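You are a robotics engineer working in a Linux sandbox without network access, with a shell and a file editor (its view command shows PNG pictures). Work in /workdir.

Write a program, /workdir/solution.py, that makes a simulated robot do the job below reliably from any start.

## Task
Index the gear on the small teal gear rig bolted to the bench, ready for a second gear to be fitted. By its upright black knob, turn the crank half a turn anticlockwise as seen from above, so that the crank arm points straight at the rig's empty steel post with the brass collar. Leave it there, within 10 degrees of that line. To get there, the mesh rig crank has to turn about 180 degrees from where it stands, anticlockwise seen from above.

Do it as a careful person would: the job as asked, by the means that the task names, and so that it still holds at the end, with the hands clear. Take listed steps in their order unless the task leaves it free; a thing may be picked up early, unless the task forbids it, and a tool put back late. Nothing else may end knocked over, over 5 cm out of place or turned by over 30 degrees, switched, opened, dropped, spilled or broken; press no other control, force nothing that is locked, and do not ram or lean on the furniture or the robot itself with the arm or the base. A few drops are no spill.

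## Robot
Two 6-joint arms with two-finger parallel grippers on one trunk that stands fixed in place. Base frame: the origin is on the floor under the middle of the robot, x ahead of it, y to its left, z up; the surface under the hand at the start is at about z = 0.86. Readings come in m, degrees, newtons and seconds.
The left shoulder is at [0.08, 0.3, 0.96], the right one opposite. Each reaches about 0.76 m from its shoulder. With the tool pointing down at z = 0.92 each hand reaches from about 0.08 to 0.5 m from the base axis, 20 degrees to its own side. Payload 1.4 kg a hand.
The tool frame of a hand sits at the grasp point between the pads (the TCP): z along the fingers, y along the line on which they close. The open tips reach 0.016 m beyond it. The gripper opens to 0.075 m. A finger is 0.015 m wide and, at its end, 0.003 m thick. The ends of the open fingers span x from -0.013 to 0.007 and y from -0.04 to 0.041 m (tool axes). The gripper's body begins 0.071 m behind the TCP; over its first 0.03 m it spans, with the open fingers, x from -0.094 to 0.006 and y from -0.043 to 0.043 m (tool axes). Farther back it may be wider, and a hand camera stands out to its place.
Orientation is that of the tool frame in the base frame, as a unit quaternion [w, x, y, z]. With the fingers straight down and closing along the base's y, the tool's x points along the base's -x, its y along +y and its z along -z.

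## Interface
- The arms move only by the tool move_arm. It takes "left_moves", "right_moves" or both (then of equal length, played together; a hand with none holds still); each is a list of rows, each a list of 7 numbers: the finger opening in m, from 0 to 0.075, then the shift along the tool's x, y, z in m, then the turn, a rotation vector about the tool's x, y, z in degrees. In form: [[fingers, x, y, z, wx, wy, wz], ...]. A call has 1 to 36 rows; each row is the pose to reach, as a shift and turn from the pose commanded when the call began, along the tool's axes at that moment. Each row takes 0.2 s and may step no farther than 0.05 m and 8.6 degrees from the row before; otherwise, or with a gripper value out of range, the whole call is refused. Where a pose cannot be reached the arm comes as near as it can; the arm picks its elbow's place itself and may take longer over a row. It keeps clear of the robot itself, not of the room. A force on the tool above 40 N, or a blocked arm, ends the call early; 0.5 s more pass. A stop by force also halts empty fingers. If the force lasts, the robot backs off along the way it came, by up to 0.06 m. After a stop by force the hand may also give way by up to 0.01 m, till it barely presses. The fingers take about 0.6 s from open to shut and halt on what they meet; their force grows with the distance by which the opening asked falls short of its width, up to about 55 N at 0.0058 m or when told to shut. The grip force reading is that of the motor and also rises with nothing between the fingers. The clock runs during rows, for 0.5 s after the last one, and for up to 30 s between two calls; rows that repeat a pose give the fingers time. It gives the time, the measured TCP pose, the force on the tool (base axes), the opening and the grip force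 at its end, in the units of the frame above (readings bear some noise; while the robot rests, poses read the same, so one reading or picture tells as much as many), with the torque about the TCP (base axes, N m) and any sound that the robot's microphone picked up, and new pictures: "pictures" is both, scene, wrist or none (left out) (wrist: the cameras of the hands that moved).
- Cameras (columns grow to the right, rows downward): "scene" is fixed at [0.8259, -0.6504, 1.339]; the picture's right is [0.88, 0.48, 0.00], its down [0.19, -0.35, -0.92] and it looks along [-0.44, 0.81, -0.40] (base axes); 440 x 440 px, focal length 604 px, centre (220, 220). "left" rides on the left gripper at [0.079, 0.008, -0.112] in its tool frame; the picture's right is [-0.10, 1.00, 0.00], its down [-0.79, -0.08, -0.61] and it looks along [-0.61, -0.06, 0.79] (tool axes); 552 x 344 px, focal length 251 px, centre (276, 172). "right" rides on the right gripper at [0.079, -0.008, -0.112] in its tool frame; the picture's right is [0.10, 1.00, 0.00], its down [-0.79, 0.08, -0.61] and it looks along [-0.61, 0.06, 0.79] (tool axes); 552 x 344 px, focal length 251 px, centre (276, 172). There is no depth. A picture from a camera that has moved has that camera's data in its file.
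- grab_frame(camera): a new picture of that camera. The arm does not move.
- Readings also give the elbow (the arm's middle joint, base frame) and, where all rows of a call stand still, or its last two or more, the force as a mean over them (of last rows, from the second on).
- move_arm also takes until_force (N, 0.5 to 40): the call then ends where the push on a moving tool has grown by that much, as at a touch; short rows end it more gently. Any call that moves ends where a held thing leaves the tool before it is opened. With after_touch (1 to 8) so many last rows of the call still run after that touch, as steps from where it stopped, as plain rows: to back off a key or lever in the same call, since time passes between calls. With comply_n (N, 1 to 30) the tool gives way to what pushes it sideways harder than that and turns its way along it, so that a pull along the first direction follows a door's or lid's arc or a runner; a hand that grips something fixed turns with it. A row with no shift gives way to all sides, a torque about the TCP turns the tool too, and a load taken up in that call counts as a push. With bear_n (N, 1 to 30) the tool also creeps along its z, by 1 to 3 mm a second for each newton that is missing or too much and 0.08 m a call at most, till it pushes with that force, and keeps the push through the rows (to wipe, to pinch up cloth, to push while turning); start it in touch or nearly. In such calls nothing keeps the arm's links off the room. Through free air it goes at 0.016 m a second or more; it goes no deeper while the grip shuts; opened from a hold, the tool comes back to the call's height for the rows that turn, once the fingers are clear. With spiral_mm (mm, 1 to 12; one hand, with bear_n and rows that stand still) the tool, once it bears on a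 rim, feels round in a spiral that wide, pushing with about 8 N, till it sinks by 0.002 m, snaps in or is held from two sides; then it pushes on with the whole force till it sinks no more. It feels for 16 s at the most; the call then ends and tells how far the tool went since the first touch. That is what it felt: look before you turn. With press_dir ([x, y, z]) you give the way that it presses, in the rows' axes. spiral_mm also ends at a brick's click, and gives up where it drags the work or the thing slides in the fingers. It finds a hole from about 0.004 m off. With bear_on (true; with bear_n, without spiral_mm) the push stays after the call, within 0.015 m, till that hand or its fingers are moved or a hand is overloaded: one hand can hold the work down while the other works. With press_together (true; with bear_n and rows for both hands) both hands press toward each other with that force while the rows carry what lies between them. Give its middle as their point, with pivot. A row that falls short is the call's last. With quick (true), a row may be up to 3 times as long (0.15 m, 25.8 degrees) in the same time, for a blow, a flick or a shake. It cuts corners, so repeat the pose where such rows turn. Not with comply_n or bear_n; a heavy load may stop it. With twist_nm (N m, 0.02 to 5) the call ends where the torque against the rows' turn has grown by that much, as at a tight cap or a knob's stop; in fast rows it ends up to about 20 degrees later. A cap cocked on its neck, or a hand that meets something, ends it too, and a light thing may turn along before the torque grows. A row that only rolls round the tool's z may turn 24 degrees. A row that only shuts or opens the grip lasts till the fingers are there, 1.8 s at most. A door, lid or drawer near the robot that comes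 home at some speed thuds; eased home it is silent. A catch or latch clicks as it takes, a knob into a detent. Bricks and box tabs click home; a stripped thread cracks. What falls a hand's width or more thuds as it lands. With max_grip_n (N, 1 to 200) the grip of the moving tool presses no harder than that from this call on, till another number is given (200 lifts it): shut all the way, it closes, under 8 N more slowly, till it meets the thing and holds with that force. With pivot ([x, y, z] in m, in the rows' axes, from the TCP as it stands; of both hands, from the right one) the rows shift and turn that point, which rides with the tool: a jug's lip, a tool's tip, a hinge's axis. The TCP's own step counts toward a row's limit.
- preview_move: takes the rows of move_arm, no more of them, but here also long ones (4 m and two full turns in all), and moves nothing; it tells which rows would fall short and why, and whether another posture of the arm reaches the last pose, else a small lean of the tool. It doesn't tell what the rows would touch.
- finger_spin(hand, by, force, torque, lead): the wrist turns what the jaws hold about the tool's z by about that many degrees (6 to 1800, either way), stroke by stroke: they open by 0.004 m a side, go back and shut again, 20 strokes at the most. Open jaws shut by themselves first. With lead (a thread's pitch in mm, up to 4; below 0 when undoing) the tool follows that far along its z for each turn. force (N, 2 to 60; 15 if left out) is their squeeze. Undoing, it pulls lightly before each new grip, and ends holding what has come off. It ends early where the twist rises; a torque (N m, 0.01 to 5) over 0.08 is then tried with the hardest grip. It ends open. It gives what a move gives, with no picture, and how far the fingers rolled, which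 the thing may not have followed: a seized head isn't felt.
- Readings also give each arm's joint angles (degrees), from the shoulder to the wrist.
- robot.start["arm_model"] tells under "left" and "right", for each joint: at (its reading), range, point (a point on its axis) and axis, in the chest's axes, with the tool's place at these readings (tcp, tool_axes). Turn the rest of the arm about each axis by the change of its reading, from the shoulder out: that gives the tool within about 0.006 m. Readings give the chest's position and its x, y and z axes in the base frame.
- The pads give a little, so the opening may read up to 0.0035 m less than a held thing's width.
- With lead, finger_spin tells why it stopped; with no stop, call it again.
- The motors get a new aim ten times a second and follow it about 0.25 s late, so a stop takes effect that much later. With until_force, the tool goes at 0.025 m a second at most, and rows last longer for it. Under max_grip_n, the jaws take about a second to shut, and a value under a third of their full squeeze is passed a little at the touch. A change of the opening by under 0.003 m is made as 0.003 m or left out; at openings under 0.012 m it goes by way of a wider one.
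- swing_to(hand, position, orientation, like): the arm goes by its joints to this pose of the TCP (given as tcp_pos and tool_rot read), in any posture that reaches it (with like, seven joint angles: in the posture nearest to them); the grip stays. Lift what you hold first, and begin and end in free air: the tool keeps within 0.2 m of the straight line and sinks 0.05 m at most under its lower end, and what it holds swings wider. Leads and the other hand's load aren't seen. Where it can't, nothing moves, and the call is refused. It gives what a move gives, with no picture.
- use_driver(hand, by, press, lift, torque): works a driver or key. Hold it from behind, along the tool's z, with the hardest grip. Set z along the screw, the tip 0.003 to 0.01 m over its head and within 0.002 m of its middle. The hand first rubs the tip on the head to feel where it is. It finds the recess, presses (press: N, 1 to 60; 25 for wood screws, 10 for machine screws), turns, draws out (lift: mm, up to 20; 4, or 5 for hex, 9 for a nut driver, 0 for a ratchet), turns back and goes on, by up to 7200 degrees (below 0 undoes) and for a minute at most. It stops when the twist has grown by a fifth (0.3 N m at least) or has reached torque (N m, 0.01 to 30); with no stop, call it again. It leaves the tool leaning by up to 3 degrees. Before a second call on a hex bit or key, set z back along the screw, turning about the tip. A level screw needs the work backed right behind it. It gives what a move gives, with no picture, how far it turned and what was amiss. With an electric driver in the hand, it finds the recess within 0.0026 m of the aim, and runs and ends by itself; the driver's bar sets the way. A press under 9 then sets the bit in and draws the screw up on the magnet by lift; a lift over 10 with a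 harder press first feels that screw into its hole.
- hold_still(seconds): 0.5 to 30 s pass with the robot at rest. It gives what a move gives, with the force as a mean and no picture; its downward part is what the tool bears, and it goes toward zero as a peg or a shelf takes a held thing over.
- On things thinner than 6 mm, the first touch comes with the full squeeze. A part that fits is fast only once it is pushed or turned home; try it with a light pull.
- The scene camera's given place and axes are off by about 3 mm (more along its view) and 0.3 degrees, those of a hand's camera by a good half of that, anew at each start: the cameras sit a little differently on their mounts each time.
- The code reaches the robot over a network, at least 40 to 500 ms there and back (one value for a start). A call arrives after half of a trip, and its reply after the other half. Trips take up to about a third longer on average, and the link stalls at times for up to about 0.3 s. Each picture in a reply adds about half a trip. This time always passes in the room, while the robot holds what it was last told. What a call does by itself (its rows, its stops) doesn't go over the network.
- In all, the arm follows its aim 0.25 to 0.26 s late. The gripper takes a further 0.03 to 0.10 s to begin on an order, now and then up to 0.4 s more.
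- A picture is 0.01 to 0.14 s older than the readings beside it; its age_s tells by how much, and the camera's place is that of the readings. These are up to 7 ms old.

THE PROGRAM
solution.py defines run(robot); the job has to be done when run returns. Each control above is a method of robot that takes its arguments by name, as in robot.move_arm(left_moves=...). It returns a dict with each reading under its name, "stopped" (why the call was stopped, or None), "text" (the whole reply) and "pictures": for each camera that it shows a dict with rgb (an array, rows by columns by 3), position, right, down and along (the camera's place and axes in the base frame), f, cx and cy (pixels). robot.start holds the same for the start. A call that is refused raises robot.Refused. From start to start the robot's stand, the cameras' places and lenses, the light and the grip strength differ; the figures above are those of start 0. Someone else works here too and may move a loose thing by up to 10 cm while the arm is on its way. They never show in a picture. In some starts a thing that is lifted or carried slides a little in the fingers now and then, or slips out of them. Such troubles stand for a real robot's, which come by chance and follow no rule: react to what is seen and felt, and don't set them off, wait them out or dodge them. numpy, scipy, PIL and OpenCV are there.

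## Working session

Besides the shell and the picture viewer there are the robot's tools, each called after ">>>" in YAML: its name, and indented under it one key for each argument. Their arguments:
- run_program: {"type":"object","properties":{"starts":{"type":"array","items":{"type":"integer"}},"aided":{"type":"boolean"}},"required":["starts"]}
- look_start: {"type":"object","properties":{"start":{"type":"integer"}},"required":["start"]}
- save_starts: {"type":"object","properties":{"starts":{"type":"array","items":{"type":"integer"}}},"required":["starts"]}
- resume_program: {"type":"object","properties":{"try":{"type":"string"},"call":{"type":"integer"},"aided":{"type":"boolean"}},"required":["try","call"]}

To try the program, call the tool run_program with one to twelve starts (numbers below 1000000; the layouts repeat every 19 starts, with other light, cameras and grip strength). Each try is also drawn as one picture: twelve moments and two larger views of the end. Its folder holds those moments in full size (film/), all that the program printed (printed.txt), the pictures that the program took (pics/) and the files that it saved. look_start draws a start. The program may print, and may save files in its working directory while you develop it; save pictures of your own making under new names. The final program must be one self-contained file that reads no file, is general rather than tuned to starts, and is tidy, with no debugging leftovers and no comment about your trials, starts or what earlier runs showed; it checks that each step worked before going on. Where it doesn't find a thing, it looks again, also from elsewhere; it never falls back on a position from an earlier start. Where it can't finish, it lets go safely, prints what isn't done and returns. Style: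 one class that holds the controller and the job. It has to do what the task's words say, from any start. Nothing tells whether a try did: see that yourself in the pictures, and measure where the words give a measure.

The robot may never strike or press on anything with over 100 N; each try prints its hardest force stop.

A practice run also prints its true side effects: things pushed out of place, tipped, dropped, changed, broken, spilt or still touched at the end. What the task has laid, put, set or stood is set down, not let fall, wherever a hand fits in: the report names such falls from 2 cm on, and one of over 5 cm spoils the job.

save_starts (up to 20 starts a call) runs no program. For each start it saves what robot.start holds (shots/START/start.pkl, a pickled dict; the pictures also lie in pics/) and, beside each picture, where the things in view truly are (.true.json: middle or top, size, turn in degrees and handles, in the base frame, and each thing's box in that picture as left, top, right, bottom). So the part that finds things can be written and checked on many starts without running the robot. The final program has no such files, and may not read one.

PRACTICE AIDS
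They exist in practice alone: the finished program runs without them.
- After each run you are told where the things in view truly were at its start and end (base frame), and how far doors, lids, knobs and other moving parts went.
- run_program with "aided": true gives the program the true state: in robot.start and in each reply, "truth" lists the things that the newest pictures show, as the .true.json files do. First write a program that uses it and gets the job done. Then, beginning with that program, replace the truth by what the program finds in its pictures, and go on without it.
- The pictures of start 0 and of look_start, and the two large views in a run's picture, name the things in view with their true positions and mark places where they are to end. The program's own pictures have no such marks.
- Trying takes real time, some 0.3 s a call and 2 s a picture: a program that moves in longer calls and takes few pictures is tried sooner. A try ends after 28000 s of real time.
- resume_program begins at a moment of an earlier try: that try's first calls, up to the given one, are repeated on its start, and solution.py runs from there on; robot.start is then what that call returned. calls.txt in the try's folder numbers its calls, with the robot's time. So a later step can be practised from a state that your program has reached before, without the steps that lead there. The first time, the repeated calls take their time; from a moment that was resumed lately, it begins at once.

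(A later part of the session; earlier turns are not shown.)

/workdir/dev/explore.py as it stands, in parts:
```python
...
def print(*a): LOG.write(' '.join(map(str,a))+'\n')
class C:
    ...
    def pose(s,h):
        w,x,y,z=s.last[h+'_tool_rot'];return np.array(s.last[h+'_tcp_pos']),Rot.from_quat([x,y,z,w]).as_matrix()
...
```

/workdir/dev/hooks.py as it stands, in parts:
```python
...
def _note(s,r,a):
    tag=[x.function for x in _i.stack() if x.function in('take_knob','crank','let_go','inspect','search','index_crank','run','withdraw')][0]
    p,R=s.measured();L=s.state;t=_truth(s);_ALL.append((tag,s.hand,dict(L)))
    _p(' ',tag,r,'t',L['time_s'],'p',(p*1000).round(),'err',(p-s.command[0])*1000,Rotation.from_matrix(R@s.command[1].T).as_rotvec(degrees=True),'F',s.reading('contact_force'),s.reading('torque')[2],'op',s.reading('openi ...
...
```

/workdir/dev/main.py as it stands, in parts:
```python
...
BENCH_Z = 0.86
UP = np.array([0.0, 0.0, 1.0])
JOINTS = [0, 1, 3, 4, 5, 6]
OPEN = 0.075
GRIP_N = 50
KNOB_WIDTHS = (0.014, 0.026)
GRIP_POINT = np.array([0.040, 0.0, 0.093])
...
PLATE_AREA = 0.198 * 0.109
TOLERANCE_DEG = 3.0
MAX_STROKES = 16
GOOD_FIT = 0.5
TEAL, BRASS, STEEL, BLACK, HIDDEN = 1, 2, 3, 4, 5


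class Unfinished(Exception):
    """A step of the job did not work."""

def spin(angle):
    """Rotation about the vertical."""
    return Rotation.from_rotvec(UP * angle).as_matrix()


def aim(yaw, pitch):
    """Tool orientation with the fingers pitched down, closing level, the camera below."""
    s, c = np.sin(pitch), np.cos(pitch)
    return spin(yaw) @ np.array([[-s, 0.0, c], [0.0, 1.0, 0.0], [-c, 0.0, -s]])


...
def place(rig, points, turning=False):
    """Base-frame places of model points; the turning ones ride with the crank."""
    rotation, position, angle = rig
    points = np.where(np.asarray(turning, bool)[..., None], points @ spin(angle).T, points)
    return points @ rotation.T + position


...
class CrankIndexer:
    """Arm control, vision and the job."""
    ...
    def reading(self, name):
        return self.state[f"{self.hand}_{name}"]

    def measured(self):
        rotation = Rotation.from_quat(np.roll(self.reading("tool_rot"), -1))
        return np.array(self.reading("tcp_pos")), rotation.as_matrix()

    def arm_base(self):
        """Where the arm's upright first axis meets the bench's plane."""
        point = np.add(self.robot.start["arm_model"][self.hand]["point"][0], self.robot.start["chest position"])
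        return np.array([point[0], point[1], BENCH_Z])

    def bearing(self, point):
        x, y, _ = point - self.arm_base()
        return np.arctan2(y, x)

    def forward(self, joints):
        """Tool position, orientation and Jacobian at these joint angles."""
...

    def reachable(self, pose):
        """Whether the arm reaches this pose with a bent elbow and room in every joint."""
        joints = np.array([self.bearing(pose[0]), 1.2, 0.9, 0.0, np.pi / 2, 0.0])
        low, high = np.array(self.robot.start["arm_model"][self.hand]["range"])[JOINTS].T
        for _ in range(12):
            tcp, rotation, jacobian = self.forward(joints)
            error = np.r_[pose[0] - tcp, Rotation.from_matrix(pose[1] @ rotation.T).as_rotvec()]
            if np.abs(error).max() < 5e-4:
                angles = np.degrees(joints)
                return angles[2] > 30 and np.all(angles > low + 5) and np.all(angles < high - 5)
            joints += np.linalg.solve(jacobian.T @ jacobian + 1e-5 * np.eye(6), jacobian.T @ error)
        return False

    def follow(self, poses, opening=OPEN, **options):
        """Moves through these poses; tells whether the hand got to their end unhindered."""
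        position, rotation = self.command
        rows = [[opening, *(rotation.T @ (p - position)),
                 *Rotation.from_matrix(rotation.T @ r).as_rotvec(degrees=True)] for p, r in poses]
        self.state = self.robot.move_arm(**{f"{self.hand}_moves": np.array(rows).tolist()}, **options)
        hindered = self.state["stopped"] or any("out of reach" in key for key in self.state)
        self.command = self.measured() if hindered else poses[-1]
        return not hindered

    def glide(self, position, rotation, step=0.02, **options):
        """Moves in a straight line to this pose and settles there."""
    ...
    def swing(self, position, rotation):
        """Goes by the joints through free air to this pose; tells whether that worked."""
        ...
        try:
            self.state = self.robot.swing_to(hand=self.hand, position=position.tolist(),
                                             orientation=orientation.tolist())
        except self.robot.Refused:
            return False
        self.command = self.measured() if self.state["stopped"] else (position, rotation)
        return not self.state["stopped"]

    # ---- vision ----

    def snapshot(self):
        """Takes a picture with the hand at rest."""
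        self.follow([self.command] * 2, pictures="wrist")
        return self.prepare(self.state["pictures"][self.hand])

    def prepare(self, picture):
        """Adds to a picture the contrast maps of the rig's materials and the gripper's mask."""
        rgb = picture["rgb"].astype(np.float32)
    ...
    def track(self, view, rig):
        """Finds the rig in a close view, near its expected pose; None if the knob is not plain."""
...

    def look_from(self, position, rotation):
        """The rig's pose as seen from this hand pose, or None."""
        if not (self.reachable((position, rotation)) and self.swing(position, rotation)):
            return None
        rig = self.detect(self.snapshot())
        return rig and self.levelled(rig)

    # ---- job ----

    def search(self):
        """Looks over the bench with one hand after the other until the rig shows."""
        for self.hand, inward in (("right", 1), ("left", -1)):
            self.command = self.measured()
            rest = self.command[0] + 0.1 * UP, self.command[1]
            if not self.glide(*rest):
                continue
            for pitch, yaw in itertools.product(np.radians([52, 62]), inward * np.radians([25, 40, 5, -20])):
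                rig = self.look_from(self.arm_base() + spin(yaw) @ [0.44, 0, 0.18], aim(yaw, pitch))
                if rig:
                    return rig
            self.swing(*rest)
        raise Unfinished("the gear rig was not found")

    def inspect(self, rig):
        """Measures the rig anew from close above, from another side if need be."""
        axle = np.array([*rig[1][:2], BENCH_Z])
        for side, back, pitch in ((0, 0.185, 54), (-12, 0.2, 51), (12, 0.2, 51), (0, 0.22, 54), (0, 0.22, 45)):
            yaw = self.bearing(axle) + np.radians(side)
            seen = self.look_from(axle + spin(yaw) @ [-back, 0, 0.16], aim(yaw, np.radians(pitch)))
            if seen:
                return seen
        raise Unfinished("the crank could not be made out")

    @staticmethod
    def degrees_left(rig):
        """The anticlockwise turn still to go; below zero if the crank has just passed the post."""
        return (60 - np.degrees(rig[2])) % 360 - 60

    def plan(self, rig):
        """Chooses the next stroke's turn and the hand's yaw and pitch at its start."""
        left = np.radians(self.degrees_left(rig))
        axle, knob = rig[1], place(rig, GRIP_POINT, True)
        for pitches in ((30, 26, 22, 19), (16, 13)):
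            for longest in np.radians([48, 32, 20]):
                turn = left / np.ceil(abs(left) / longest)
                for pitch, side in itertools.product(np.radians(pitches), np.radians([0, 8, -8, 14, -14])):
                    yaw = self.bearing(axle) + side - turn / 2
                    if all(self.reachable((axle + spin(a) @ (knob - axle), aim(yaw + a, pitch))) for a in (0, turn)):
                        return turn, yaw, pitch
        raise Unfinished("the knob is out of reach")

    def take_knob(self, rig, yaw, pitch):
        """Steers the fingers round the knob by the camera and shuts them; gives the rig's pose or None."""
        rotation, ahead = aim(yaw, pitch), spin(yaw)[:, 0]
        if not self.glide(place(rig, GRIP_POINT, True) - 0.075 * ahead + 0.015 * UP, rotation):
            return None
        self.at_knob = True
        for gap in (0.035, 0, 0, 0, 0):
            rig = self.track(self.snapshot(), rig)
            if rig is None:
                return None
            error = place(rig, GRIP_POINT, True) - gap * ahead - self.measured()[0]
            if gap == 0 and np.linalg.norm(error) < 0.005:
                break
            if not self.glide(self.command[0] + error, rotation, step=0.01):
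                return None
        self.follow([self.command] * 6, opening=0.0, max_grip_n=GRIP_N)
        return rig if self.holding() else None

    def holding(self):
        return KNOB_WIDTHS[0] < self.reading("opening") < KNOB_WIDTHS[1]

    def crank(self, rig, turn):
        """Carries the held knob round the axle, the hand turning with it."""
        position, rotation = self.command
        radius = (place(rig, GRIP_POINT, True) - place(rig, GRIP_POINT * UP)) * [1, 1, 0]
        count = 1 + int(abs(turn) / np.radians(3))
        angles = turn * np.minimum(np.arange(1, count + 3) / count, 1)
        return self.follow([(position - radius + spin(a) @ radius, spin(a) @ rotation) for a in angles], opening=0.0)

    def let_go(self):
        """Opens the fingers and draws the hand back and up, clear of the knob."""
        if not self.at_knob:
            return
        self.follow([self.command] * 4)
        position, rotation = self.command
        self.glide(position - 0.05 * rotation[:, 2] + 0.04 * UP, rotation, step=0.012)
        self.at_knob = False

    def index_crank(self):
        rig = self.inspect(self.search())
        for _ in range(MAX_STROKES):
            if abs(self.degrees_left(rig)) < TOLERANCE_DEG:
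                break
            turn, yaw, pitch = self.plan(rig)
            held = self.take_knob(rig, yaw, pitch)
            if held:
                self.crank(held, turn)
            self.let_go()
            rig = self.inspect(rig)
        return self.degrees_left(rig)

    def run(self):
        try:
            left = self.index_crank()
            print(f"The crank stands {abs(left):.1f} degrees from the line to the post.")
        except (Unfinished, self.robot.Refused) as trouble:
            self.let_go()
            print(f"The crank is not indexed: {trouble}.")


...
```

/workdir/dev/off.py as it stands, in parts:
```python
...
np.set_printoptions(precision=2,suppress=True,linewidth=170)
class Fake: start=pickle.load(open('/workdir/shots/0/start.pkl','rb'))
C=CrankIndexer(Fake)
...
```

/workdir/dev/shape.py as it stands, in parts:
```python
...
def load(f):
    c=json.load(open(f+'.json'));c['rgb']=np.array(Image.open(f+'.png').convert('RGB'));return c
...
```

>>> run_program:
  starts: [1]
  aided: true

```text
start 1: the program ran to its end; ended at 115 s after 57 calls; force stops 0; side effects: none; picture: runs/009_start1/film.png
truly, at the start (base frame, m): mesh rig crank middle [0.71, 0.009, 0.9], turned to 0.0 degrees (shut 0.0, open 360.0); ink pad middle [0.51, -0.4, 0.868], turned -90.0 degrees; 15 mm spanner middle [0.62, 0.405, 0.864], turned -88.0 degrees; steel parts tray middle [0.65, 0.22, 0.871], turned -90.0 degrees; sponge middle [0.655, -0.2, 0.876]; bench scale tare button middle [0.644, -0.465, 0.879], slid to -0.0 (shut 0.0, open 0.002); bench scale middle [0.73, -0.41, 0.869], turned -90.0 degrees; new change gear middle [0.75, 0.35, 0.866], turned -90.0 degrees; steel tender panel middle [0.65, 0.59, 0.861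], turned -90.0 degrees; job card middle [0.68, -0.58, 0.861], turned -87.0 degrees
truly, at the end (base frame, m): mesh rig crank middle [0.71, -0.005, 0.9], turned to 179.7 degrees (shut 0.0, open 360.0); sponge middle [0.655, -0.2, 0.876]; 15 mm spanner middle [0.62, 0.405, 0.864], turned -88.0 degrees; steel parts tray middle [0.65, 0.22, 0.871], turned -90.0 degrees; thick slide block middle [0.81, 0.038, 0.867], turned -95.0 degrees; pot of small nuts middle [0.79, -0.27, 0.898], turned -90.0 degrees; thin slide block middle [0.81, 0.1, 0.865], turned -86.0 degrees; new change gear middle [0.75, 0.35, 0.866], turned -90.0 degrees; steel tender panel middle [0.65, 0.59, 0.861], turned -90.0 degrees; weighing dish middle [0.88, -0.26, 0.878], turned -90.0 degrees; test pump lever middle [0.915, 0.097, 1.052], turned to -0.0 degrees (shut 0.0, open 40.0); let-off valve middle [0.962, 0.005, 0.93], turned to 0.0 degrees (shut 0.0, open 90.0)
truly, parts that move: mesh rig crank turns from 0 (shut) to 360 (open) degrees: 0 at the start, -0.1 to 179.7 on the way, 179.7 at the end; bench scale tare button slides from 0 (shut) to 2 (open) mm: -0 at the start, -0 to -0 on the way, -0 at the end; test pump lever turns from 0 (shut) to 40 (open) degrees: -0 at the start, -0 to -0 on the way, -0 at the end; let-off valve turns from 0 (shut) to 90 (open) degrees: 0 at the start, 0 to 0 on the way, 0 at the end; gauge lifting knob slides from 0 (shut) to 24 (open) mm: -0 at the start, -0 to -0 on the way, -0 at the end; pump ram slides from 0 (shut) to 32 (open) mm: 0 at the start, 0 to 0 on the way, 0 at the end; gauge needle turns from 0 (shut) to 350 (open) degrees: -0 at the start, -0 to -0 on the way, -0 at the end
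The crank stands 0.2 degrees from the line to the post.
```

```bash
cd /workdir; cat runs/009_start1/dbg.txt
```

```text
  search True t 2.1 p [ 400. -301.  980.] err [-0.6  1.8 -5.8] [-0.1  0.6  0.1] F [-1.4, -0.5, -2.1] 0.04 op 0.075 0.0 None 0.0
  search True t 3.3 p [ 460. -114. 1038.] err [ 1.5  0.1 -2.3] [-0.2  0.6 -0.5] F [4.2, 3.1, 1.9] -0.07 op 0.075 0.1 None 0.0
  search True t 4.5 p [ 460. -114. 1038.] err [ 1.4  0.4 -2.4] [-0.2  0.7 -0.5] F [4.2, 2.2, 1.6] -0.06 op 0.075 0.0 None 0.0
DETECT ('angle -1.1', array([90.4, 95.1]), array([711.7,   5. , 867.7])) 0.0
  inspect True t 6.2 p [ 544.  -74. 1016.] err [-0.7 -0.6 -3.6] [ 0.  -0.  -0.2] F [-6.9, -3.4, -4.5] 0.0 op 0.075 0.1 None 0.0
  inspect True t 7.4 p [ 544.  -74. 1021.] err [ 0.3 -0.3  0.8] [ 0.2 -0.5 -0.2] F [-6.8, -3.6, -5.8] -0.02 op 0.075 0.1 None 0.0
DETECT ('angle -0.3', array([90. , 89.8]), array([710.1,   7. , 869.1])) 0.0
PLAN [45.1 16.7 13. ]
  take_knob True t 10.6 p [637.  22. 984.] err [-1.9 -3.   6.7] [ 0.4 -0.2  0.2] F [-1.7, -1.8, 1.2] 0.04 op 0.075 0.1 None 0.0
  take_knob True t 11.8 p [637.  22. 984.] err [-1.9 -3.   6.6] [ 0.4 -0.2  0.2] F [-2.1, -0.6, 1.4] 0.05 op 0.075 0.1 None 0.0
TRACK (array([-7.4,  4.3, 68.7]), array([13.9, 83. ]), 'angle -0.1')
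  take_knob True t 14.1 p [668.  39. 977.] err [-1.3 -0.2  7.4] [ 0.7 -0.8 -0.1] F [-6.4, -4.2, -0.5] -0.05 op 0.075 0.1 None 0.0
  take_knob True t 15.3 p [668.  39. 977.] err [-1.3 -0.2  7.4] [ 0.7 -0.8 -0.1] F [-6.4, -4.8, -0.6] -0.02 op 0.075 0.1 None 0.0
TRACK (array([-3.9, -5.1, 34.2]), array([ 8.3, 92.6]), 'angle 0.0')
  take_knob True t 17.6 p [703.  46. 976.] err [-0.9  1.4  9.7] [ 0.8 -0.7 -0.2] F [-6.4, -3.8, -0.4] -0.06 op 0.075 0.0 None 0.0
  take_knob True t 18.8 p [703.  46. 976.] err [-0.9  1.4  9.6] [ 0.7 -0.8 -0.3] F [-6.9, -4.8, -0.2] -0.06 op 0.075 0.0 None 0.0
TRACK (array([0.8, 1. , 3.5]), array([ 6. , 87.6]), 'angle 0.2')
  take_knob True t 21.6 p [703.  48. 975.] err [-1.3  3.3  9.3] [ 1.4 -0.3  0.5] F [-3.1, -2.2, 0.7] 0.02 op 0.0206 51.3 None -0.1
  crank True t 25.9 p [677.  34. 973.] err [1.4 1.2 6.7] [-0.5 -1.9 -0.9] F [-7.7, -1.1, 0.3] -0.04 op 0.0205 52.5 None 42.2
  let_go True t 27.9 p [676.  33. 973.] err [-0.4  0.4  7. ] [ 0.2 -0.8 -0.4] F [-7.4, -2.7, -0.5] -0.04 op 0.075 0.1 None 42.2
  let_go True t 30.3 p [ 656.   -9. 1011.] err [ 3.2  1.1 -6.6] [ 0.   0.7 -0.3] F [6.3, 2.4, -0.2] -0.05 op 0.075 0.0 None 42.2
  inspect True t 31.6 p [ 543.  -71. 1014.] err [ 0.2  1.1 -6.5] [0.  0.6 0.4] F [-8.3, -3.7, -5.5] 0.08 op 0.075 0.0 None 42.2
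  inspect True t 32.8 p [ 543.  -71. 1015.] err [ 0.4  1.3 -5.1] [-0.1  0.4  0.4] F [-1.8, -1.1, -2.0] 0.03 op 0.075 0.1 None 42.2
DETECT ('angle 42.6', array([90.6, 88.9]), array([710.6,   5.3, 870.1])) 42.2
PLAN [45.8 10.2 22. ]
  take_knob True t 35.7 p [611.  20. 989.] err [ 1.1 -1.9 11.1] [ 0.2 -0.4  0.4] F [1.2, -0.1, 1.7] 0.08 op 0.075 0.1 None 42.2
  take_knob True t 36.9 p [611.  20. 989.] err [ 1.  -1.9 11. ] [ 0.2 -0.4  0.4] F [0.6, -0.8, 1.0] 0.05 op 0.075 0.0 None 42.2
TRACK (array([-10.5,   6.1,  69.8]), array([76.7, 83.8]), 'angle 42.4')
  take_knob True t 39.2 p [640.  35. 970.] err [-2.6  0.9  8. ] [ 0.4 -0.8  0.2] F [-6.0, -3.6, -1.1] 0.0 op 0.075 0.0 None 42.2
  take_knob True t 40.4 p [640.  35. 970.] err [-2.5  0.9  8. ] [ 0.4 -0.8  0.2] F [-6.8, -4.9, -1.2] -0.03 op 0.075 0.0 None 42.2
TRACK (array([-13.3,  -7.8,  34.7]), array([69.3, 99.7]), 'angle 42.7')
  take_knob True t 42.7 p [680.  34. 971.] err [-0.3  0.7  8.4] [ 0.6 -0.7 -0. ] F [-8.3, -5.1, -0.9] -0.04 op 0.075 0.0 None 42.2
  take_knob True t 43.9 p [680.  34. 971.] err [-0.2  0.7  8.4] [ 0.6 -0.7 -0. ] F [-8.1, -5.0, -1.3] -0.05 op 0.075 0.2 None 42.2
TRACK (array([-2.1,  4.6,  2.4]), array([70.9, 94.7]), 'angle 42.8')
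  take_knob True t 45.7 p [683.  38. 972.] err [ 0.5 -0.6  8.4] [ 0.6 -0.7  0.1] F [-7.7, -4.0, -0.7] 0.05 op 0.075 0.1 None 42.2
  take_knob True t 46.8 p [683.  38. 972.] err [ 0.6 -0.6  8.4] [ 0.6 -0.7  0.1] F [-7.1, -4.3, -0.8] 0.02 op 0.075 0.1 None 42.2
TRACK (array([-0.9,  3.6,  0.3]), array([72.1, 90.7]), 'angle 42.9')
  take_knob True t 49.6 p [681.  42. 971.] err [-0.8  3.6  8.1] [ 1.2 -0.4  0.6] F [-1.8, -0.9, 1.0] 0.07 op 0.0206 51.4 None 43.4
  crank True t 54.0 p [668.  11. 969.] err [-1.3  0.8  5.9] [-1.  -1.2  0. ] F [-10.3, -2.7, -0.1] -0.12 op 0.0204 51.9 None 85.4
  let_go True t 56.0 p [668.   9. 970.] err [-1.7 -0.5  6.3] [-0.6 -0.9  0.2] F [-7.3, -2.0, -1.4] -0.02 op 0.075 0.2 None 85.4
  let_go True t 58.5 p [ 646.  -26. 1015.] err [ 2.6  2.7 -7.1] [-0.   0.5 -0.2] F [7.5, 2.9, 0.8] -0.1 op 0.075 0.0 None 85.4
  inspect True t 59.7 p [ 545.  -73. 1010.] err [ 1.5  0.6 -9.9] [-0.3  0.8  0.3] F [-3.3, -1.7, -3.5] 0.08 op 0.075 0.1 None 85.4
  inspect True t 60.9 p [ 544.  -72. 1010.] err [ 1.1  0.9 -9.5] [-0.2  0.7  0.5] F [4.2, 1.2, 0.4] 0.02 op 0.075 0.1 None 85.4
DETECT ('angle 85.2', array([90.6, 87.5]), array([711. ,   5.6, 870.1])) 85.4
PLAN [47.4  1.4 26. ]
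  take_knob True t 63.9 p [595.   8. 983.] err [-1.   0.2  5. ] [ 0.1 -0.2  0.1] F [5.8, 3.8, 2.6] 0.05 op 0.075 0.1 None 85.4
  take_knob True t 65.0 p [596.   8. 983.] err [-0.7  0.2  4.7] [ 0.2 -0.2  0.2] F [0.7, -0.3, 1.4] 0.05 op 0.075 0.1 None 85.4
TRACK (array([-19.3,   2.5,  68.8]), array([82.6, 94.3]), 'angle 85.9')
  take_knob True t 67.4 p [631.  14. 972.] err [-0.8  2.7  6.7] [ 0.7 -1.  -0.4] F [-6.0, -3.9, -0.5] -0.06 op 0.075 0.0 None 85.4
  take_knob True t 68.6 p [631.  14. 972.] err [-0.8  2.7  6.7] [ 0.7 -1.  -0.4] F [-6.8, -4.1, -1.5] -0.05 op 0.075 0.0 None 85.4
TRACK (array([-11.2,  -6.3,  33.2]), array([81.8, 93.8]), 'angle 85.5')
  take_knob True t 70.9 p [665.   7. 971.] err [-1.   1.5  9.1] [ 0.6 -0.9 -0.3] F [-7.2, -4.9, -1.4] -0.07 op 0.075 0.0 None 85.4
  take_knob True t 72.1 p [666.   7. 971.] err [-0.9  1.5  9.2] [ 0.6 -0.9 -0.3] F [-7.2, -4.9, -1.1] -0.07 op 0.075 0.1 None 85.4
TRACK (array([-0.6,  4.7,  4. ]), array([82.2, 85.1]), 'angle 85.6')
  take_knob True t 73.9 p [670.  12. 968.] err [0.2 1.5 7.2] [ 0.6 -0.8 -0.2] F [-6.7, -4.5, -0.6] -0.01 op 0.075 0.1 None 85.4
  take_knob True t 75.0 p [670.  12. 968.] err [0.3 1.5 7.2] [ 0.6 -0.8 -0.2] F [-7.3, -4.5, -1.5] -0.02 op 0.075 0.0 None 85.4
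TRACK (array([-2.2,  2.5, -1.1]), array([83. , 89.1]), 'angle 85.5')
  take_knob True t 77.8 p [670.  14. 967.] err [0.3 3.7 6.7] [ 1.3 -0.9 -0.2] F [-2.5, -1.1, 0.7] 0.0 op 0.0208 52.0 None 88.4
  crank True t 82.2 p [682. -19. 968.] err [0.7 0.7 7.1] [-0.6 -1.5 -0.6] F [-6.2, -2.0, -0.1] -0.05 op 0.0206 51.9 None 134.9
  let_go True t 84.2 p [682. -19. 965.] err [0.5 1.  4.1] [-0.3 -1.  -0.3] F [0.9, 1.1, 0.8] -0.07 op 0.0746 0.1 None 135.0
  let_go True t 86.7 p [ 654.  -52. 1015.] err [ 2.8  1.6 -7.1] [-0.1  0.1 -0.3] F [6.9, 2.1, 1.1] -0.09 op 0.0746 0.0 None 135.0
  inspect True t 87.9 p [ 544.  -72. 1010.] err [ 0.8  1.3 -9.8] [-0.3  0.8  0.3] F [-1.9, -1.7, -2.0] 0.13 op 0.0746 0.1 None 135.0
  inspect True t 89.1 p [ 544.  -71. 1010.] err [ 0.5  1.6 -9.6] [-0.4  0.8  0.4] F [2.5, 2.0, -0.6] 0.03 op 0.0746 0.1 None 135.0
DETECT ('angle 134.8', array([89.6, 93.2]), array([711.2,   5.2, 869.9])) 135.0
PLAN [45.2 -5.5 22. ]
  take_knob True t 92.3 p [607. -16. 985.] err [-1.2 -0.4  7. ] [ 0.1 -0.3  0.3] F [1.1, -1.0, 1.8] 0.05 op 0.0746 0.1 None 135.0
  take_knob True t 93.5 p [607. -16. 985.] err [-1.2 -0.4  6.9] [ 0.1 -0.3  0.3] F [0.5, -0.5, 2.1] 0.08 op 0.0746 0.0 None 135.0
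TRACK (array([-11.9,   2.2,  70. ]), array([83.1, 88.6]), 'angle 135.0')
  take_knob True t 95.8 p [641. -16. 970.] err [-1.8  0.4  7.5] [ 0.7 -1.  -0.3] F [-6.5, -4.0, -0.4] -0.06 op 0.0746 0.1 None 135.0
  take_knob True t 97.0 p [641. -16. 970.] err [-1.7  0.4  7.5] [ 0.6 -1.  -0.4] F [-6.2, -4.0, -0.8] -0.02 op 0.0746 0.1 None 135.0
TRACK (array([-11. ,  -4.4,  34.8]), array([78.3, 99.2]), 'angle 134.9')
  take_knob True t 99.3 p [677. -23. 968.] err [-0.9  1.8  7.7] [ 0.7 -1.1 -0.1] F [-6.6, -4.5, -0.7] -0.06 op 0.0746 0.0 None 135.0
  take_knob True t 100.5 p [677. -23. 968.] err [-0.9  1.8  7.7] [ 0.7 -1.1 -0.1] F [-6.3, -3.3, -0.7] -0.01 op 0.0746 0.1 None 135.0
TRACK (array([-0.5, -0.1,  1.2]), array([71.8, 92.5]), 'angle 135.0')
  take_knob True t 103.5 p [678. -20. 968.] err [-0.5  3.9  7.5] [ 1.4 -0.9  0.2] F [-9.0, -5.0, 0.0] 0.08 op 0.0208 51.4 None 136.1
  crank True t 107.9 p [707. -33. 971.] err [ 0.3  3.1 10.3] [ 0.  -1.7 -0.6] F [-9.1, -2.0, -0.2] -0.1 op 0.0205 52.0 None 179.7
  let_go True t 109.8 p [706. -32. 971.] err [-0.5  4.1 10.7] [ 0.3 -1.5  0. ] F [-2.5, -0.5, 0.9] -0.08 op 0.075 0.1 None 179.7
  let_go True t 112.4 p [ 674.  -65. 1012.] err [ 3.   0.8 -7.5] [ 0.1  0.3 -0.4] F [7.3, 3.3, 1.1] -0.03 op 0.075 0.0 None 179.7
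  inspect True t 113.7 p [ 544.  -72. 1011.] err [ 0.7  1.2 -9.4] [-0.2  0.7  0.1] F [-0.8, 1.5, -1.8] 0.06 op 0.075 0.1 None 179.7
  inspect True t 114.8 p [ 544.  -72. 1011.] err [ 0.5  1.7 -9.4] [-0.2  0.8  0.3] F [0.2, 0.3, -2.2] 0.04 op 0.075 0.0 None 179.7
DETECT ('angle 179.8', array([90., 84.]), array([711.1,   4.8, 870.3])) 179.7
```

View /workdir/runs/009_start1/film.png

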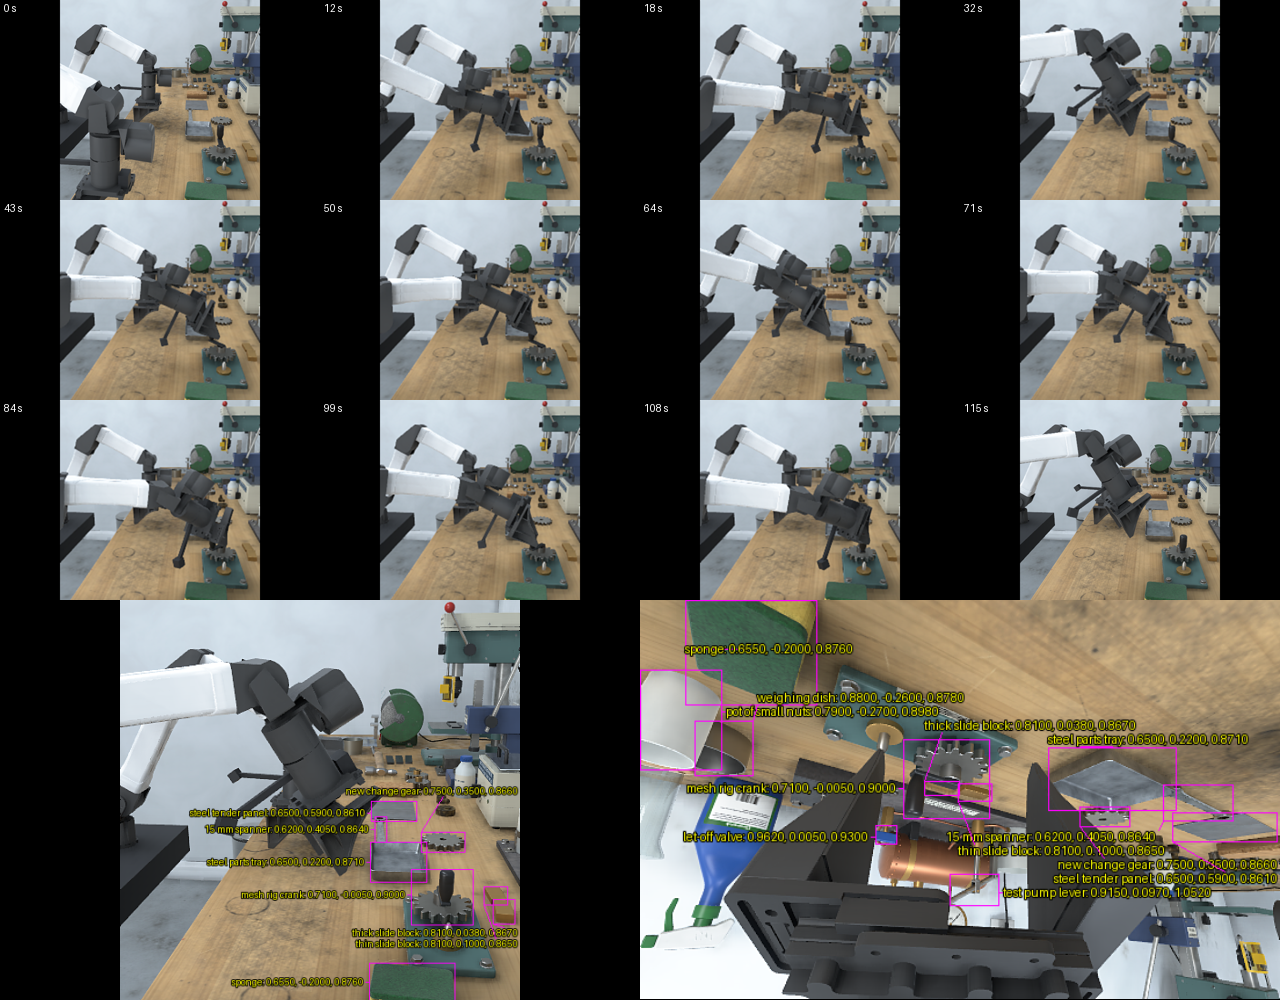

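```bash
cd /workdir; python3 - <<'E'
s=open('dev/main.py').read()
i=s.index("    # ---- job ----")
s=s[:i]+'''    # ---- job ----

    def search(self):
        """Looks over the bench with one hand after the other until the rig shows."""
        for hand, inward in (("right", 1), ("left", -1)):
            self.hand = hand
            self.command = self.measured()
            raised = self.command[0] + 0.1 * UP, self.command[1]
            self.glide(*raised)
            if self.measured()[0][2] < raised[0][2] - 0.03:
                continue
            for pitch, yaw in itertools.product(np.radians([52, 62]), inward * np.radians([25, 40, 5, -20])):
                rig = self.look_from(self.arm_base() + spin(yaw) @ [0.44, 0, 0.18], aim(yaw, pitch))
                if rig:
                    return rig
            self.swing(*raised)
        raise Unfinished("the gear rig was not found")

    def inspect(self, rig):
        """Measures the rig anew from close above, from another side if need be."""
        axle = np.array([*rig[1][:2], BENCH_Z])
        for side, back, height, pitch in VIEWPOINTS:
            yaw = self.bearing(axle) + np.radians(side)
            seen = self.look_from(axle + spin(yaw) @ [-back, 0, height], aim(yaw, np.radians(pitch)))
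            if seen:
                return seen
        raise Unfinished("the crank could not be made out")

    @staticmethod
    def degrees_left(rig):
        """The anticlockwise turn still to go; below zero if the crank has just passed the post."""
        return (60 - np.degrees(rig[2])) % 360 - 60

    def strokes(self, rig):
        """Strokes within reach as (turn, hand's first yaw, hand's pitch), best first.

        A steep hand comes first, since it holds the camera under it farther from the bench.
        """
        left = np.radians(self.degrees_left(rig))
        axle, knob = rig[1], place(rig, GRIP_POINT, True)
        turns = dict.fromkeys(left / np.ceil(abs(left) / np.radians([48, 32, 20])))
        for pitches in ((30, 26, 22, 19), (16,), (13,), (10,)):
            for turn, pitch, side in itertools.product(turns, np.radians(pitches), np.radians([0, 8, -8, 14, -14])):
                yaw = self.bearing(axle) + side - turn / 2
                if all(self.reachable((axle + spin(a) @ (knob - axle), aim(yaw + a, pitch))) for a in (0, turn)):
                    yield turn, yaw, pitch

    def plan(self, rig, misses):
        """The best stroke, or a different one for each miss in a row."""
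        choices = list(itertools.islice(self.strokes(rig), 1 + 2 * misses))
        if not choices:
            raise Unfinished("the knob is out of reach")
        return choices[-1]

    def take_knob(self, rig, yaw, pitch):
        """Steers the fingers round the knob by the camera and shuts them; gives the rig's pose or None."""
        rotation, ahead = aim(yaw, pitch), spin(yaw)[:, 0]
        self.at_knob = True
        self.glide(place(rig, GRIP_POINT, True) - 0.075 * ahead + 0.015 * UP, rotation)
        for gap, allowed in ((0.035, 0), (0, 0), (0, 0.004), (0, 0.005), (0, 0.006), (0, 0.008)):
            rig = None if self.state["stopped"] else self.track(self.snapshot(), rig)
            if rig is None:
                return None
            error = place(rig, GRIP_POINT, True) - gap * ahead - self.measured()[0]
            if np.linalg.norm(error) < allowed:
                self.follow([self.command] * 6, opening=0.0, max_grip_n=GRIP_N)
                return rig if self.holding() else None
            self.glide(self.command[0] + error, rotation, step=0.01)
        return None

    def holding(self):
        return KNOB_WIDTHS[0] < self.reading("opening") < KNOB_WIDTHS[1] and not self.state["stopped"]

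    def crank(self, rig, turn):
        """Carries the held knob round the axle, the hand turning with it."""
        position, rotation = self.command
        radius = (place(rig, GRIP_POINT, True) - place(rig, GRIP_POINT * UP)) * [1, 1, 0]
        count = 1 + int(abs(turn) / np.radians(3))
        angles = turn * np.minimum(np.arange(1, count + 3) / count, 1)
        self.follow([(position - radius + spin(a) @ radius, spin(a) @ rotation) for a in angles], opening=0.0)

    def let_go(self):
        """Opens the fingers and draws the hand back and up, clear of the knob."""
        if not self.at_knob:
            return
        self.at_knob = False
        for _ in range(3):
            self.follow([self.command] * 4)
            if self.reading("opening") > OPEN - 0.01:
                break
        else:
            raise Unfinished("the fingers did not open")
        position, rotation = self.command
        self.glide(position - 0.05 * rotation[:, 2] + 0.04 * UP, rotation, step=0.012)
        if self.measured()[0][2] < position[2] + 0.02:
            raise Unfinished("the hand did not come clear of the knob")

    def index_crank(self):
        """Turns the crank stroke by stroke; gives the degrees by which it ends off the line."""
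        rig = self.inspect(self.search())
        left, misses = self.degrees_left(rig), 0
        for _ in range(MAX_STROKES):
            if abs(left) < AIM_DEG or misses == MAX_MISSES:
                break
            turn, yaw, pitch = self.plan(rig, misses)
            held = self.take_knob(rig, yaw, pitch)
            if held:
                self.crank(held, turn)
            self.let_go()
            rig = self.inspect(rig)
            before, left = left, self.degrees_left(rig)
            misses = 0 if abs(left) < abs(before) - 1 else misses + 1
        if abs(left) > ACCEPTED_DEG:
            raise Unfinished(f"it still stands {abs(left):.0f} degrees from the line to the post")
        return abs(left)

    def run(self):
        try:
            try:
                error = self.index_crank()
            finally:
                self.let_go()
            print(f"Done: the crank points at the post, {error:.1f} degrees off the line.")
        except (Unfinished, self.robot.Refused) as trouble:
            print(f"The crank is not indexed: {trouble}.")


def run(robot):
    CrankIndexer(robot).run()
'''
s=s.replace('''TOLERANCE_DEG = 3.0
MAX_STROKES = 16
''','''AIM_DEG = 3.5
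ACCEPTED_DEG = 8.0
MAX_STROKES = 20
MAX_MISSES = 5
''')
s=s.replace('''TEAL, BRASS, STEEL, BLACK, HIDDEN = 1, 2, 3, 4, 5
''','''TEAL, BRASS, STEEL, BLACK, HIDDEN = 1, 2, 3, 4, 5
# Hand poses for measuring: degrees round the axle, distance from it, height, pitch in degrees.
VIEWPOINTS = ((0, 0.185, 0.16, 54), (-12, 0.2, 0.16, 51), (12, 0.2, 0.16, 51), (0, 0.22, 0.18, 54),
              (0, 0.21, 0.13, 44), (-20, 0.24, 0.16, 45), (20, 0.24, 0.16, 45))
''')
s=s.replace("angles[2] > 30 and","angles[2] > 25 and")
open('dev/main.py','w').write(s)
E
cd dev; cat > t6.py <<'E'
from off import *
C.hand='right'
for pv in((.66,-.048),(.71,.002),(.71,-.048)):
    for e in((-.012,-.012,-.01),(0,0,0),(.008,.008,.01),(.015,.015,.015)):
        a=np.pi;out=[];t=time.time()
        try:
          while True:
            rig=(spin(-np.pi/2),np.array([*pv,.86])+e,a)
            if abs(C.degrees_left(rig))<3:break
            r=C.plan(rig,0);out.append(tuple(int(x) for x in np.degrees(r).round()));a+=r[0]
        except Unfinished as x: out.append(str(x))
        axle=np.array([pv[0]+e[0],pv[1]+e[1],.86]);vp=[int(C.reachable((axle+spin(C.bearing(axle)+np.radians(s))@[-b,0,h],aim(C.bearing(axle)+np.radians(s),np.radians(p))))) for s,b,h,p in VIEWPOINTS]
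        print(pv,e,out,vp,'%.1fs'%(time.time()-t))
for h,inw in(('right',1),('left',-1)):
    C.hand=h;print([C.reachable((C.arm_base()+spin(y)@[.44,0,.18],aim(y,p))) for p,y in itertools.product(np.radians([52,62]),inw*np.radians([25,40,5,-20]))])
E
python3 t6.py
```

```text
(0.66, -0.048) (-0.012, -0.012, -0.01) [(45, 0, 30), (45, 0, 30), (45, 0, 30), (45, 0, 30)] [1, 1, 1, 0, 0, 0, 0] 0.0s
(0.66, -0.048) (0, 0, 0) [(45, 0, 30), (45, 0, 30), (45, 0, 30), (45, 0, 30)] [1, 1, 1, 1, 0, 1, 1] 0.0s
(0.66, -0.048) (0.008, 0.008, 0.01) [(45, 9, 30), (45, 1, 30), (45, 1, 30), (45, 1, 30)] [1, 1, 1, 1, 1, 0, 0] 0.0s
(0.66, -0.048) (0.015, 0.015, 0.015) [(45, 15, 30), (45, 1, 30), (45, 1, 30), (45, 1, 30)] [1, 1, 1, 1, 1, 1, 1] 0.0s
(0.71, 0.002) (-0.012, -0.012, -0.01) [(45, 16, 22), (45, 10, 30), (45, 2, 30), (45, -6, 30)] [1, 1, 1, 1, 1, 1, 1] 0.0s
(0.71, 0.002) (0, 0, 0) [(45, 16, 16), (45, 2, 22), (45, 2, 30), (45, -6, 26)] [1, 1, 1, 1, 1, 1, 1] 0.2s
(0.71, 0.002) (0.008, 0.008, 0.01) [(30, 24, 13), (38, 14, 19), (38, 14, 26), (38, 6, 26), (38, -2, 22)] [1, 1, 1, 1, 1, 1, 1] 0.2s
(0.71, 0.002) (0.015, 0.015, 0.015) ['the knob is out of reach'] [1, 1, 1, 1, 1, 1, 1] 0.2s
(0.71, -0.048) (-0.012, -0.012, -0.01) [(45, 6, 26), (45, -2, 30), (45, -2, 30), (45, -2, 30)] [1, 1, 1, 1, 1, 1, 1] 0.0s
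(0.71, -0.048) (0, 0, 0) [(45, 7, 22), (45, 7, 30), (45, -1, 30), (45, -9, 30)] [1, 1, 1, 1, 1, 1, 1] 0.0s
(0.71, -0.048) (0.008, 0.008, 0.01) [(45, 13, 19), (45, 7, 26), (45, -1, 30), (45, -9, 26)] [1, 1, 1, 1, 1, 1, 1] 0.1s
(0.71, -0.048) (0.015, 0.015, 0.015) [(45, 13, 16), (45, 7, 22), (45, -1, 26), (45, -9, 22)] [1, 1, 1, 1, 1, 1, 1] 0.2s
[np.True_, np.True_, np.True_, np.True_, np.True_, np.True_, np.True_, np.True_]
[False, False, np.True_, np.False_, False, np.False_, np.True_, False]
```

```bash
cd /workdir; python3 - <<'E'
import pickle
st=pickle.load(open('shots/0/start.pkl','rb'));print(st['arm_model']['left'])
s=open('dev/main.py').read()
old=s[s.index("    def reachable(self, pose):"):s.index("    def follow(self")]
new='''    def reachable(self, pose):
        """Whether the arm reaches this pose with a bent elbow and room in every joint."""
        model = self.robot.start["arm_model"][self.hand]
        low, high = np.array(model["range"])[JOINTS].T
        joints = np.radians(model["at"])[JOINTS]
        for _ in range(30):
            tcp, rotation, jacobian = self.forward(joints)
            error = np.r_[pose[0] - tcp, Rotation.from_matrix(pose[1] @ rotation.T).as_rotvec()]
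            if np.abs(error).max() < 5e-4:
                angles = np.degrees(joints)
                return angles[2] > 25 and np.all(angles > low + 5) and np.all(angles < high - 5)
            step = np.linalg.solve(jacobian.T @ jacobian + 1e-5 * np.eye(6), jacobian.T @ error)
            joints += step * min(1, 0.3 / np.abs(step).max())
        return False

'''
s=s.replace(old,new)
s=s.replace('''        self.at_knob = False

    # ---- arm ----
''','''        self.parking = {}
        self.at_knob = False

    # ---- arm ----
''')
s=s.replace('''    def arm_base(self):
        """Where the arm's upright first axis meets the bench's plane."""
        point = np.add(self.robot.start["arm_model"][self.hand]["point"][0], self.robot.start["chest position"])
''','''    def arm_base(self, hand):
        """Where an arm's upright first axis meets the bench's plane."""
        point = np.add(self.robot.start["arm_model"][hand]["point"][0], self.robot.start["chest position"])
''').replace("point - self.arm_base()","point - self.arm_base(self.hand)")
s=s.replace('''    # ---- vision ----
''','''    def use(self, hand):
        """Parks the hand at work, out of this one's way, and lifts this one off the bench."""
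        if hand != self.hand and not self.swing(*self.parking[self.hand]):
            raise Unfinished(f"the {self.hand} hand could not be parked")
        self.hand = hand
        self.command = self.measured()
        if hand not in self.parking:
            self.parking[hand] = self.command[0] + 0.1 * UP, self.command[1]
            self.glide(*self.parking[hand])
            if self.measured()[0][2] < self.parking[hand][0][2] - 0.03:
                raise Unfinished(f"the {hand} hand could not be lifted")

    # ---- vision ----
''')
old=s[s.index("            self.hand = hand\n            self.command = self.measured()\n            raised"):s.index('        raise Unfinished("the gear rig was not found")')]
new='''            self.use(hand)
            for pitch, yaw in itertools.product(np.radians([52, 62]), inward * np.radians([25, 40, 5, -20])):
                rig = self.look_from(self.arm_base(hand) + spin(yaw) @ [0.44, 0, 0.18], aim(yaw, pitch))
                if rig:
                    return rig
'''
s=s.replace(old,new)
s=s.replace('''    def strokes(self, rig):
''','''    def nearer_hand(self, rig):
        """The hand with the shorter reach to the coming stroke; the one at work if they are alike."""
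        halfway = np.radians(min(self.degrees_left(rig), 45) / 2)
        knob = place((rig[0], rig[1], rig[2] + halfway), GRIP_POINT, True)
        return min(("right", "left"),
                   key=lambda hand: np.linalg.norm(knob - self.arm_base(hand)) + 0.015 * (hand != self.hand))

    def strokes(self, rig):
''')
s=s.replace('''            turn, yaw, pitch = self.plan(rig, misses)
''','''            hand = self.nearer_hand(rig)
            if hand != self.hand:
                self.use(hand)
                rig = self.inspect(rig)
            turn, yaw, pitch = self.plan(rig, misses)
''')
open('dev/main.py','w').write(s)
t=open('dev/t6.py').read().replace("C.arm_base()","C.arm_base(h)").replace("            r=C.plan(rig,0);out.append(tuple(","            C.hand=C.nearer_hand(rig);r=C.plan(rig,0);out.append((C.hand[0],)+tuple(").replace("a=np.pi;","a=np.pi;C.hand='right';")
open('dev/t6.py','w').write(t)
E
cd dev; python3 t6.py; cd ..; sed -i "s/'inspect','search',/'inspect','use','search',/" dev/hooks.py; cat dev/main.py dev/hooks.py > solution.py
```

```text
{'at': [0.11, 26.57, 0.0, 93.06, 60.32, 90.46, -0.29], 'range': [[-148.0, 173.0], [-88.0, 118.0], [0.0, 0.0], [2.0, 175.0], [-88.0, 88.0], [2.0, 178.0], [-118.0, 118.0]], 'point': [[0.06, 0.3, -0.0409], [0.08, 0.2999, 0.0], [0.08, 0.2999, 0.0], [0.1981, 0.2997, 0.2361], [0.4407, 0.2993, 0.1671], [0.4803, 0.2992, 0.0932], [0.4408, 0.2996, 0.0578]], 'axis': [[0.0, 0.0, -1.0], [0.0019, 1.0, 0.0], [0.0, 0.0, 0.0], [0.0019, 1.0, 0.0], [0.0019, 1.0, 0.0], [1.0, -0.0019, 0.0008], [-0.0008, -0.008, 1.0]], 'slides': [False, False, False, False, False, False, False], 'tcp': [0.3969, 0.3009, -0.0732], 'tool_axes': [[-1.0, 0.0069, -0.0008], [0.0069, 0.9999, 0.008], [0.0008, 0.008, -1.0]]}
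(0.66, -0.048) (-0.012, -0.012, -0.01) [('r', 45, 0, 30), ('r', 45, 0, 30), ('r', 45, 0, 30), ('r', 45, 0, 30)] [1, 1, 1, 1, 1, 1, 1] 0.0s
(0.66, -0.048) (0, 0, 0) [('r', 45, 0, 30), ('r', 45, 0, 30), ('r', 45, 0, 30), ('r', 45, 0, 30)] [1, 1, 1, 1, 1, 1, 1] 0.0s
(0.66, -0.048) (0.008, 0.008, 0.01) [('r', 45, 9, 30), ('r', 45, 1, 30), ('r', 45, 1, 30), ('r', 45, 1, 30)] [1, 1, 1, 1, 1, 1, 1] 0.0s
(0.66, -0.048) (0.015, 0.015, 0.015) [('r', 45, 15, 30), ('r', 45, 1, 30), ('r', 45, 1, 30), ('r', 45, 1, 30)] [1, 1, 1, 1, 1, 1, 1] 0.0s
(0.71, 0.002) (-0.012, -0.012, -0.01) [('l', 45, -48, 26), ('l', 45, -48, 30), ('r', 45, 2, 30), ('r', 45, -6, 30)] [1, 1, 1, 1, 1, 1, 1] 0.0s
(0.71, 0.002) (0, 0, 0) [('l', 45, -39, 26), ('l', 45, -47, 30), ('l', 45, -55, 26), ('r', 45, -6, 26)] [1, 1, 1, 1, 1, 1, 1] 0.1s
(0.71, 0.002) (0.008, 0.008, 0.01) [('l', 45, -38, 22), ('l', 45, -46, 26), ('l', 45, -54, 22), ('r', 45, -5, 22)] [1, 1, 1, 1, 1, 1, 1] 0.2s
(0.71, 0.002) (0.015, 0.015, 0.015) [('l', 45, -38, 22), ('l', 45, -46, 26), ('l', 45, -54, 22), ('r', 45, -5, 19)] [1, 1, 1, 1, 1, 1, 1] 0.2s
(0.71, -0.048) (-0.012, -0.012, -0.01) [('r', 45, 6, 26), ('r', 45, -2, 30), ('r', 45, -2, 30), ('r', 45, -2, 30)] [1, 1, 1, 1, 1, 1, 1] 0.0s
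(0.71, -0.048) (0, 0, 0) [('r', 45, 7, 22), ('r', 45, 7, 30), ('r', 45, -1, 30), ('r', 45, -9, 30)] [1, 1, 1, 1, 1, 1, 1] 0.1s
(0.71, -0.048) (0.008, 0.008, 0.01) [('r', 45, 13, 19), ('r', 45, 7, 26), ('r', 45, -1, 30), ('r', 45, -9, 26)] [1, 1, 1, 1, 1, 1, 1] 0.1s
(0.71, -0.048) (0.015, 0.015, 0.015) [('r', 45, 13, 16), ('r', 45, 7, 22), ('r', 45, -1, 26), ('r', 45, -9, 22)] [1, 1, 1, 1, 1, 1, 1] 0.4s
[np.True_, np.True_, np.True_, np.True_, np.True_, np.True_, np.True_, np.True_]
[np.True_, np.True_, np.True_, np.True_, np.True_, np.True_, np.True_, np.True_]
```

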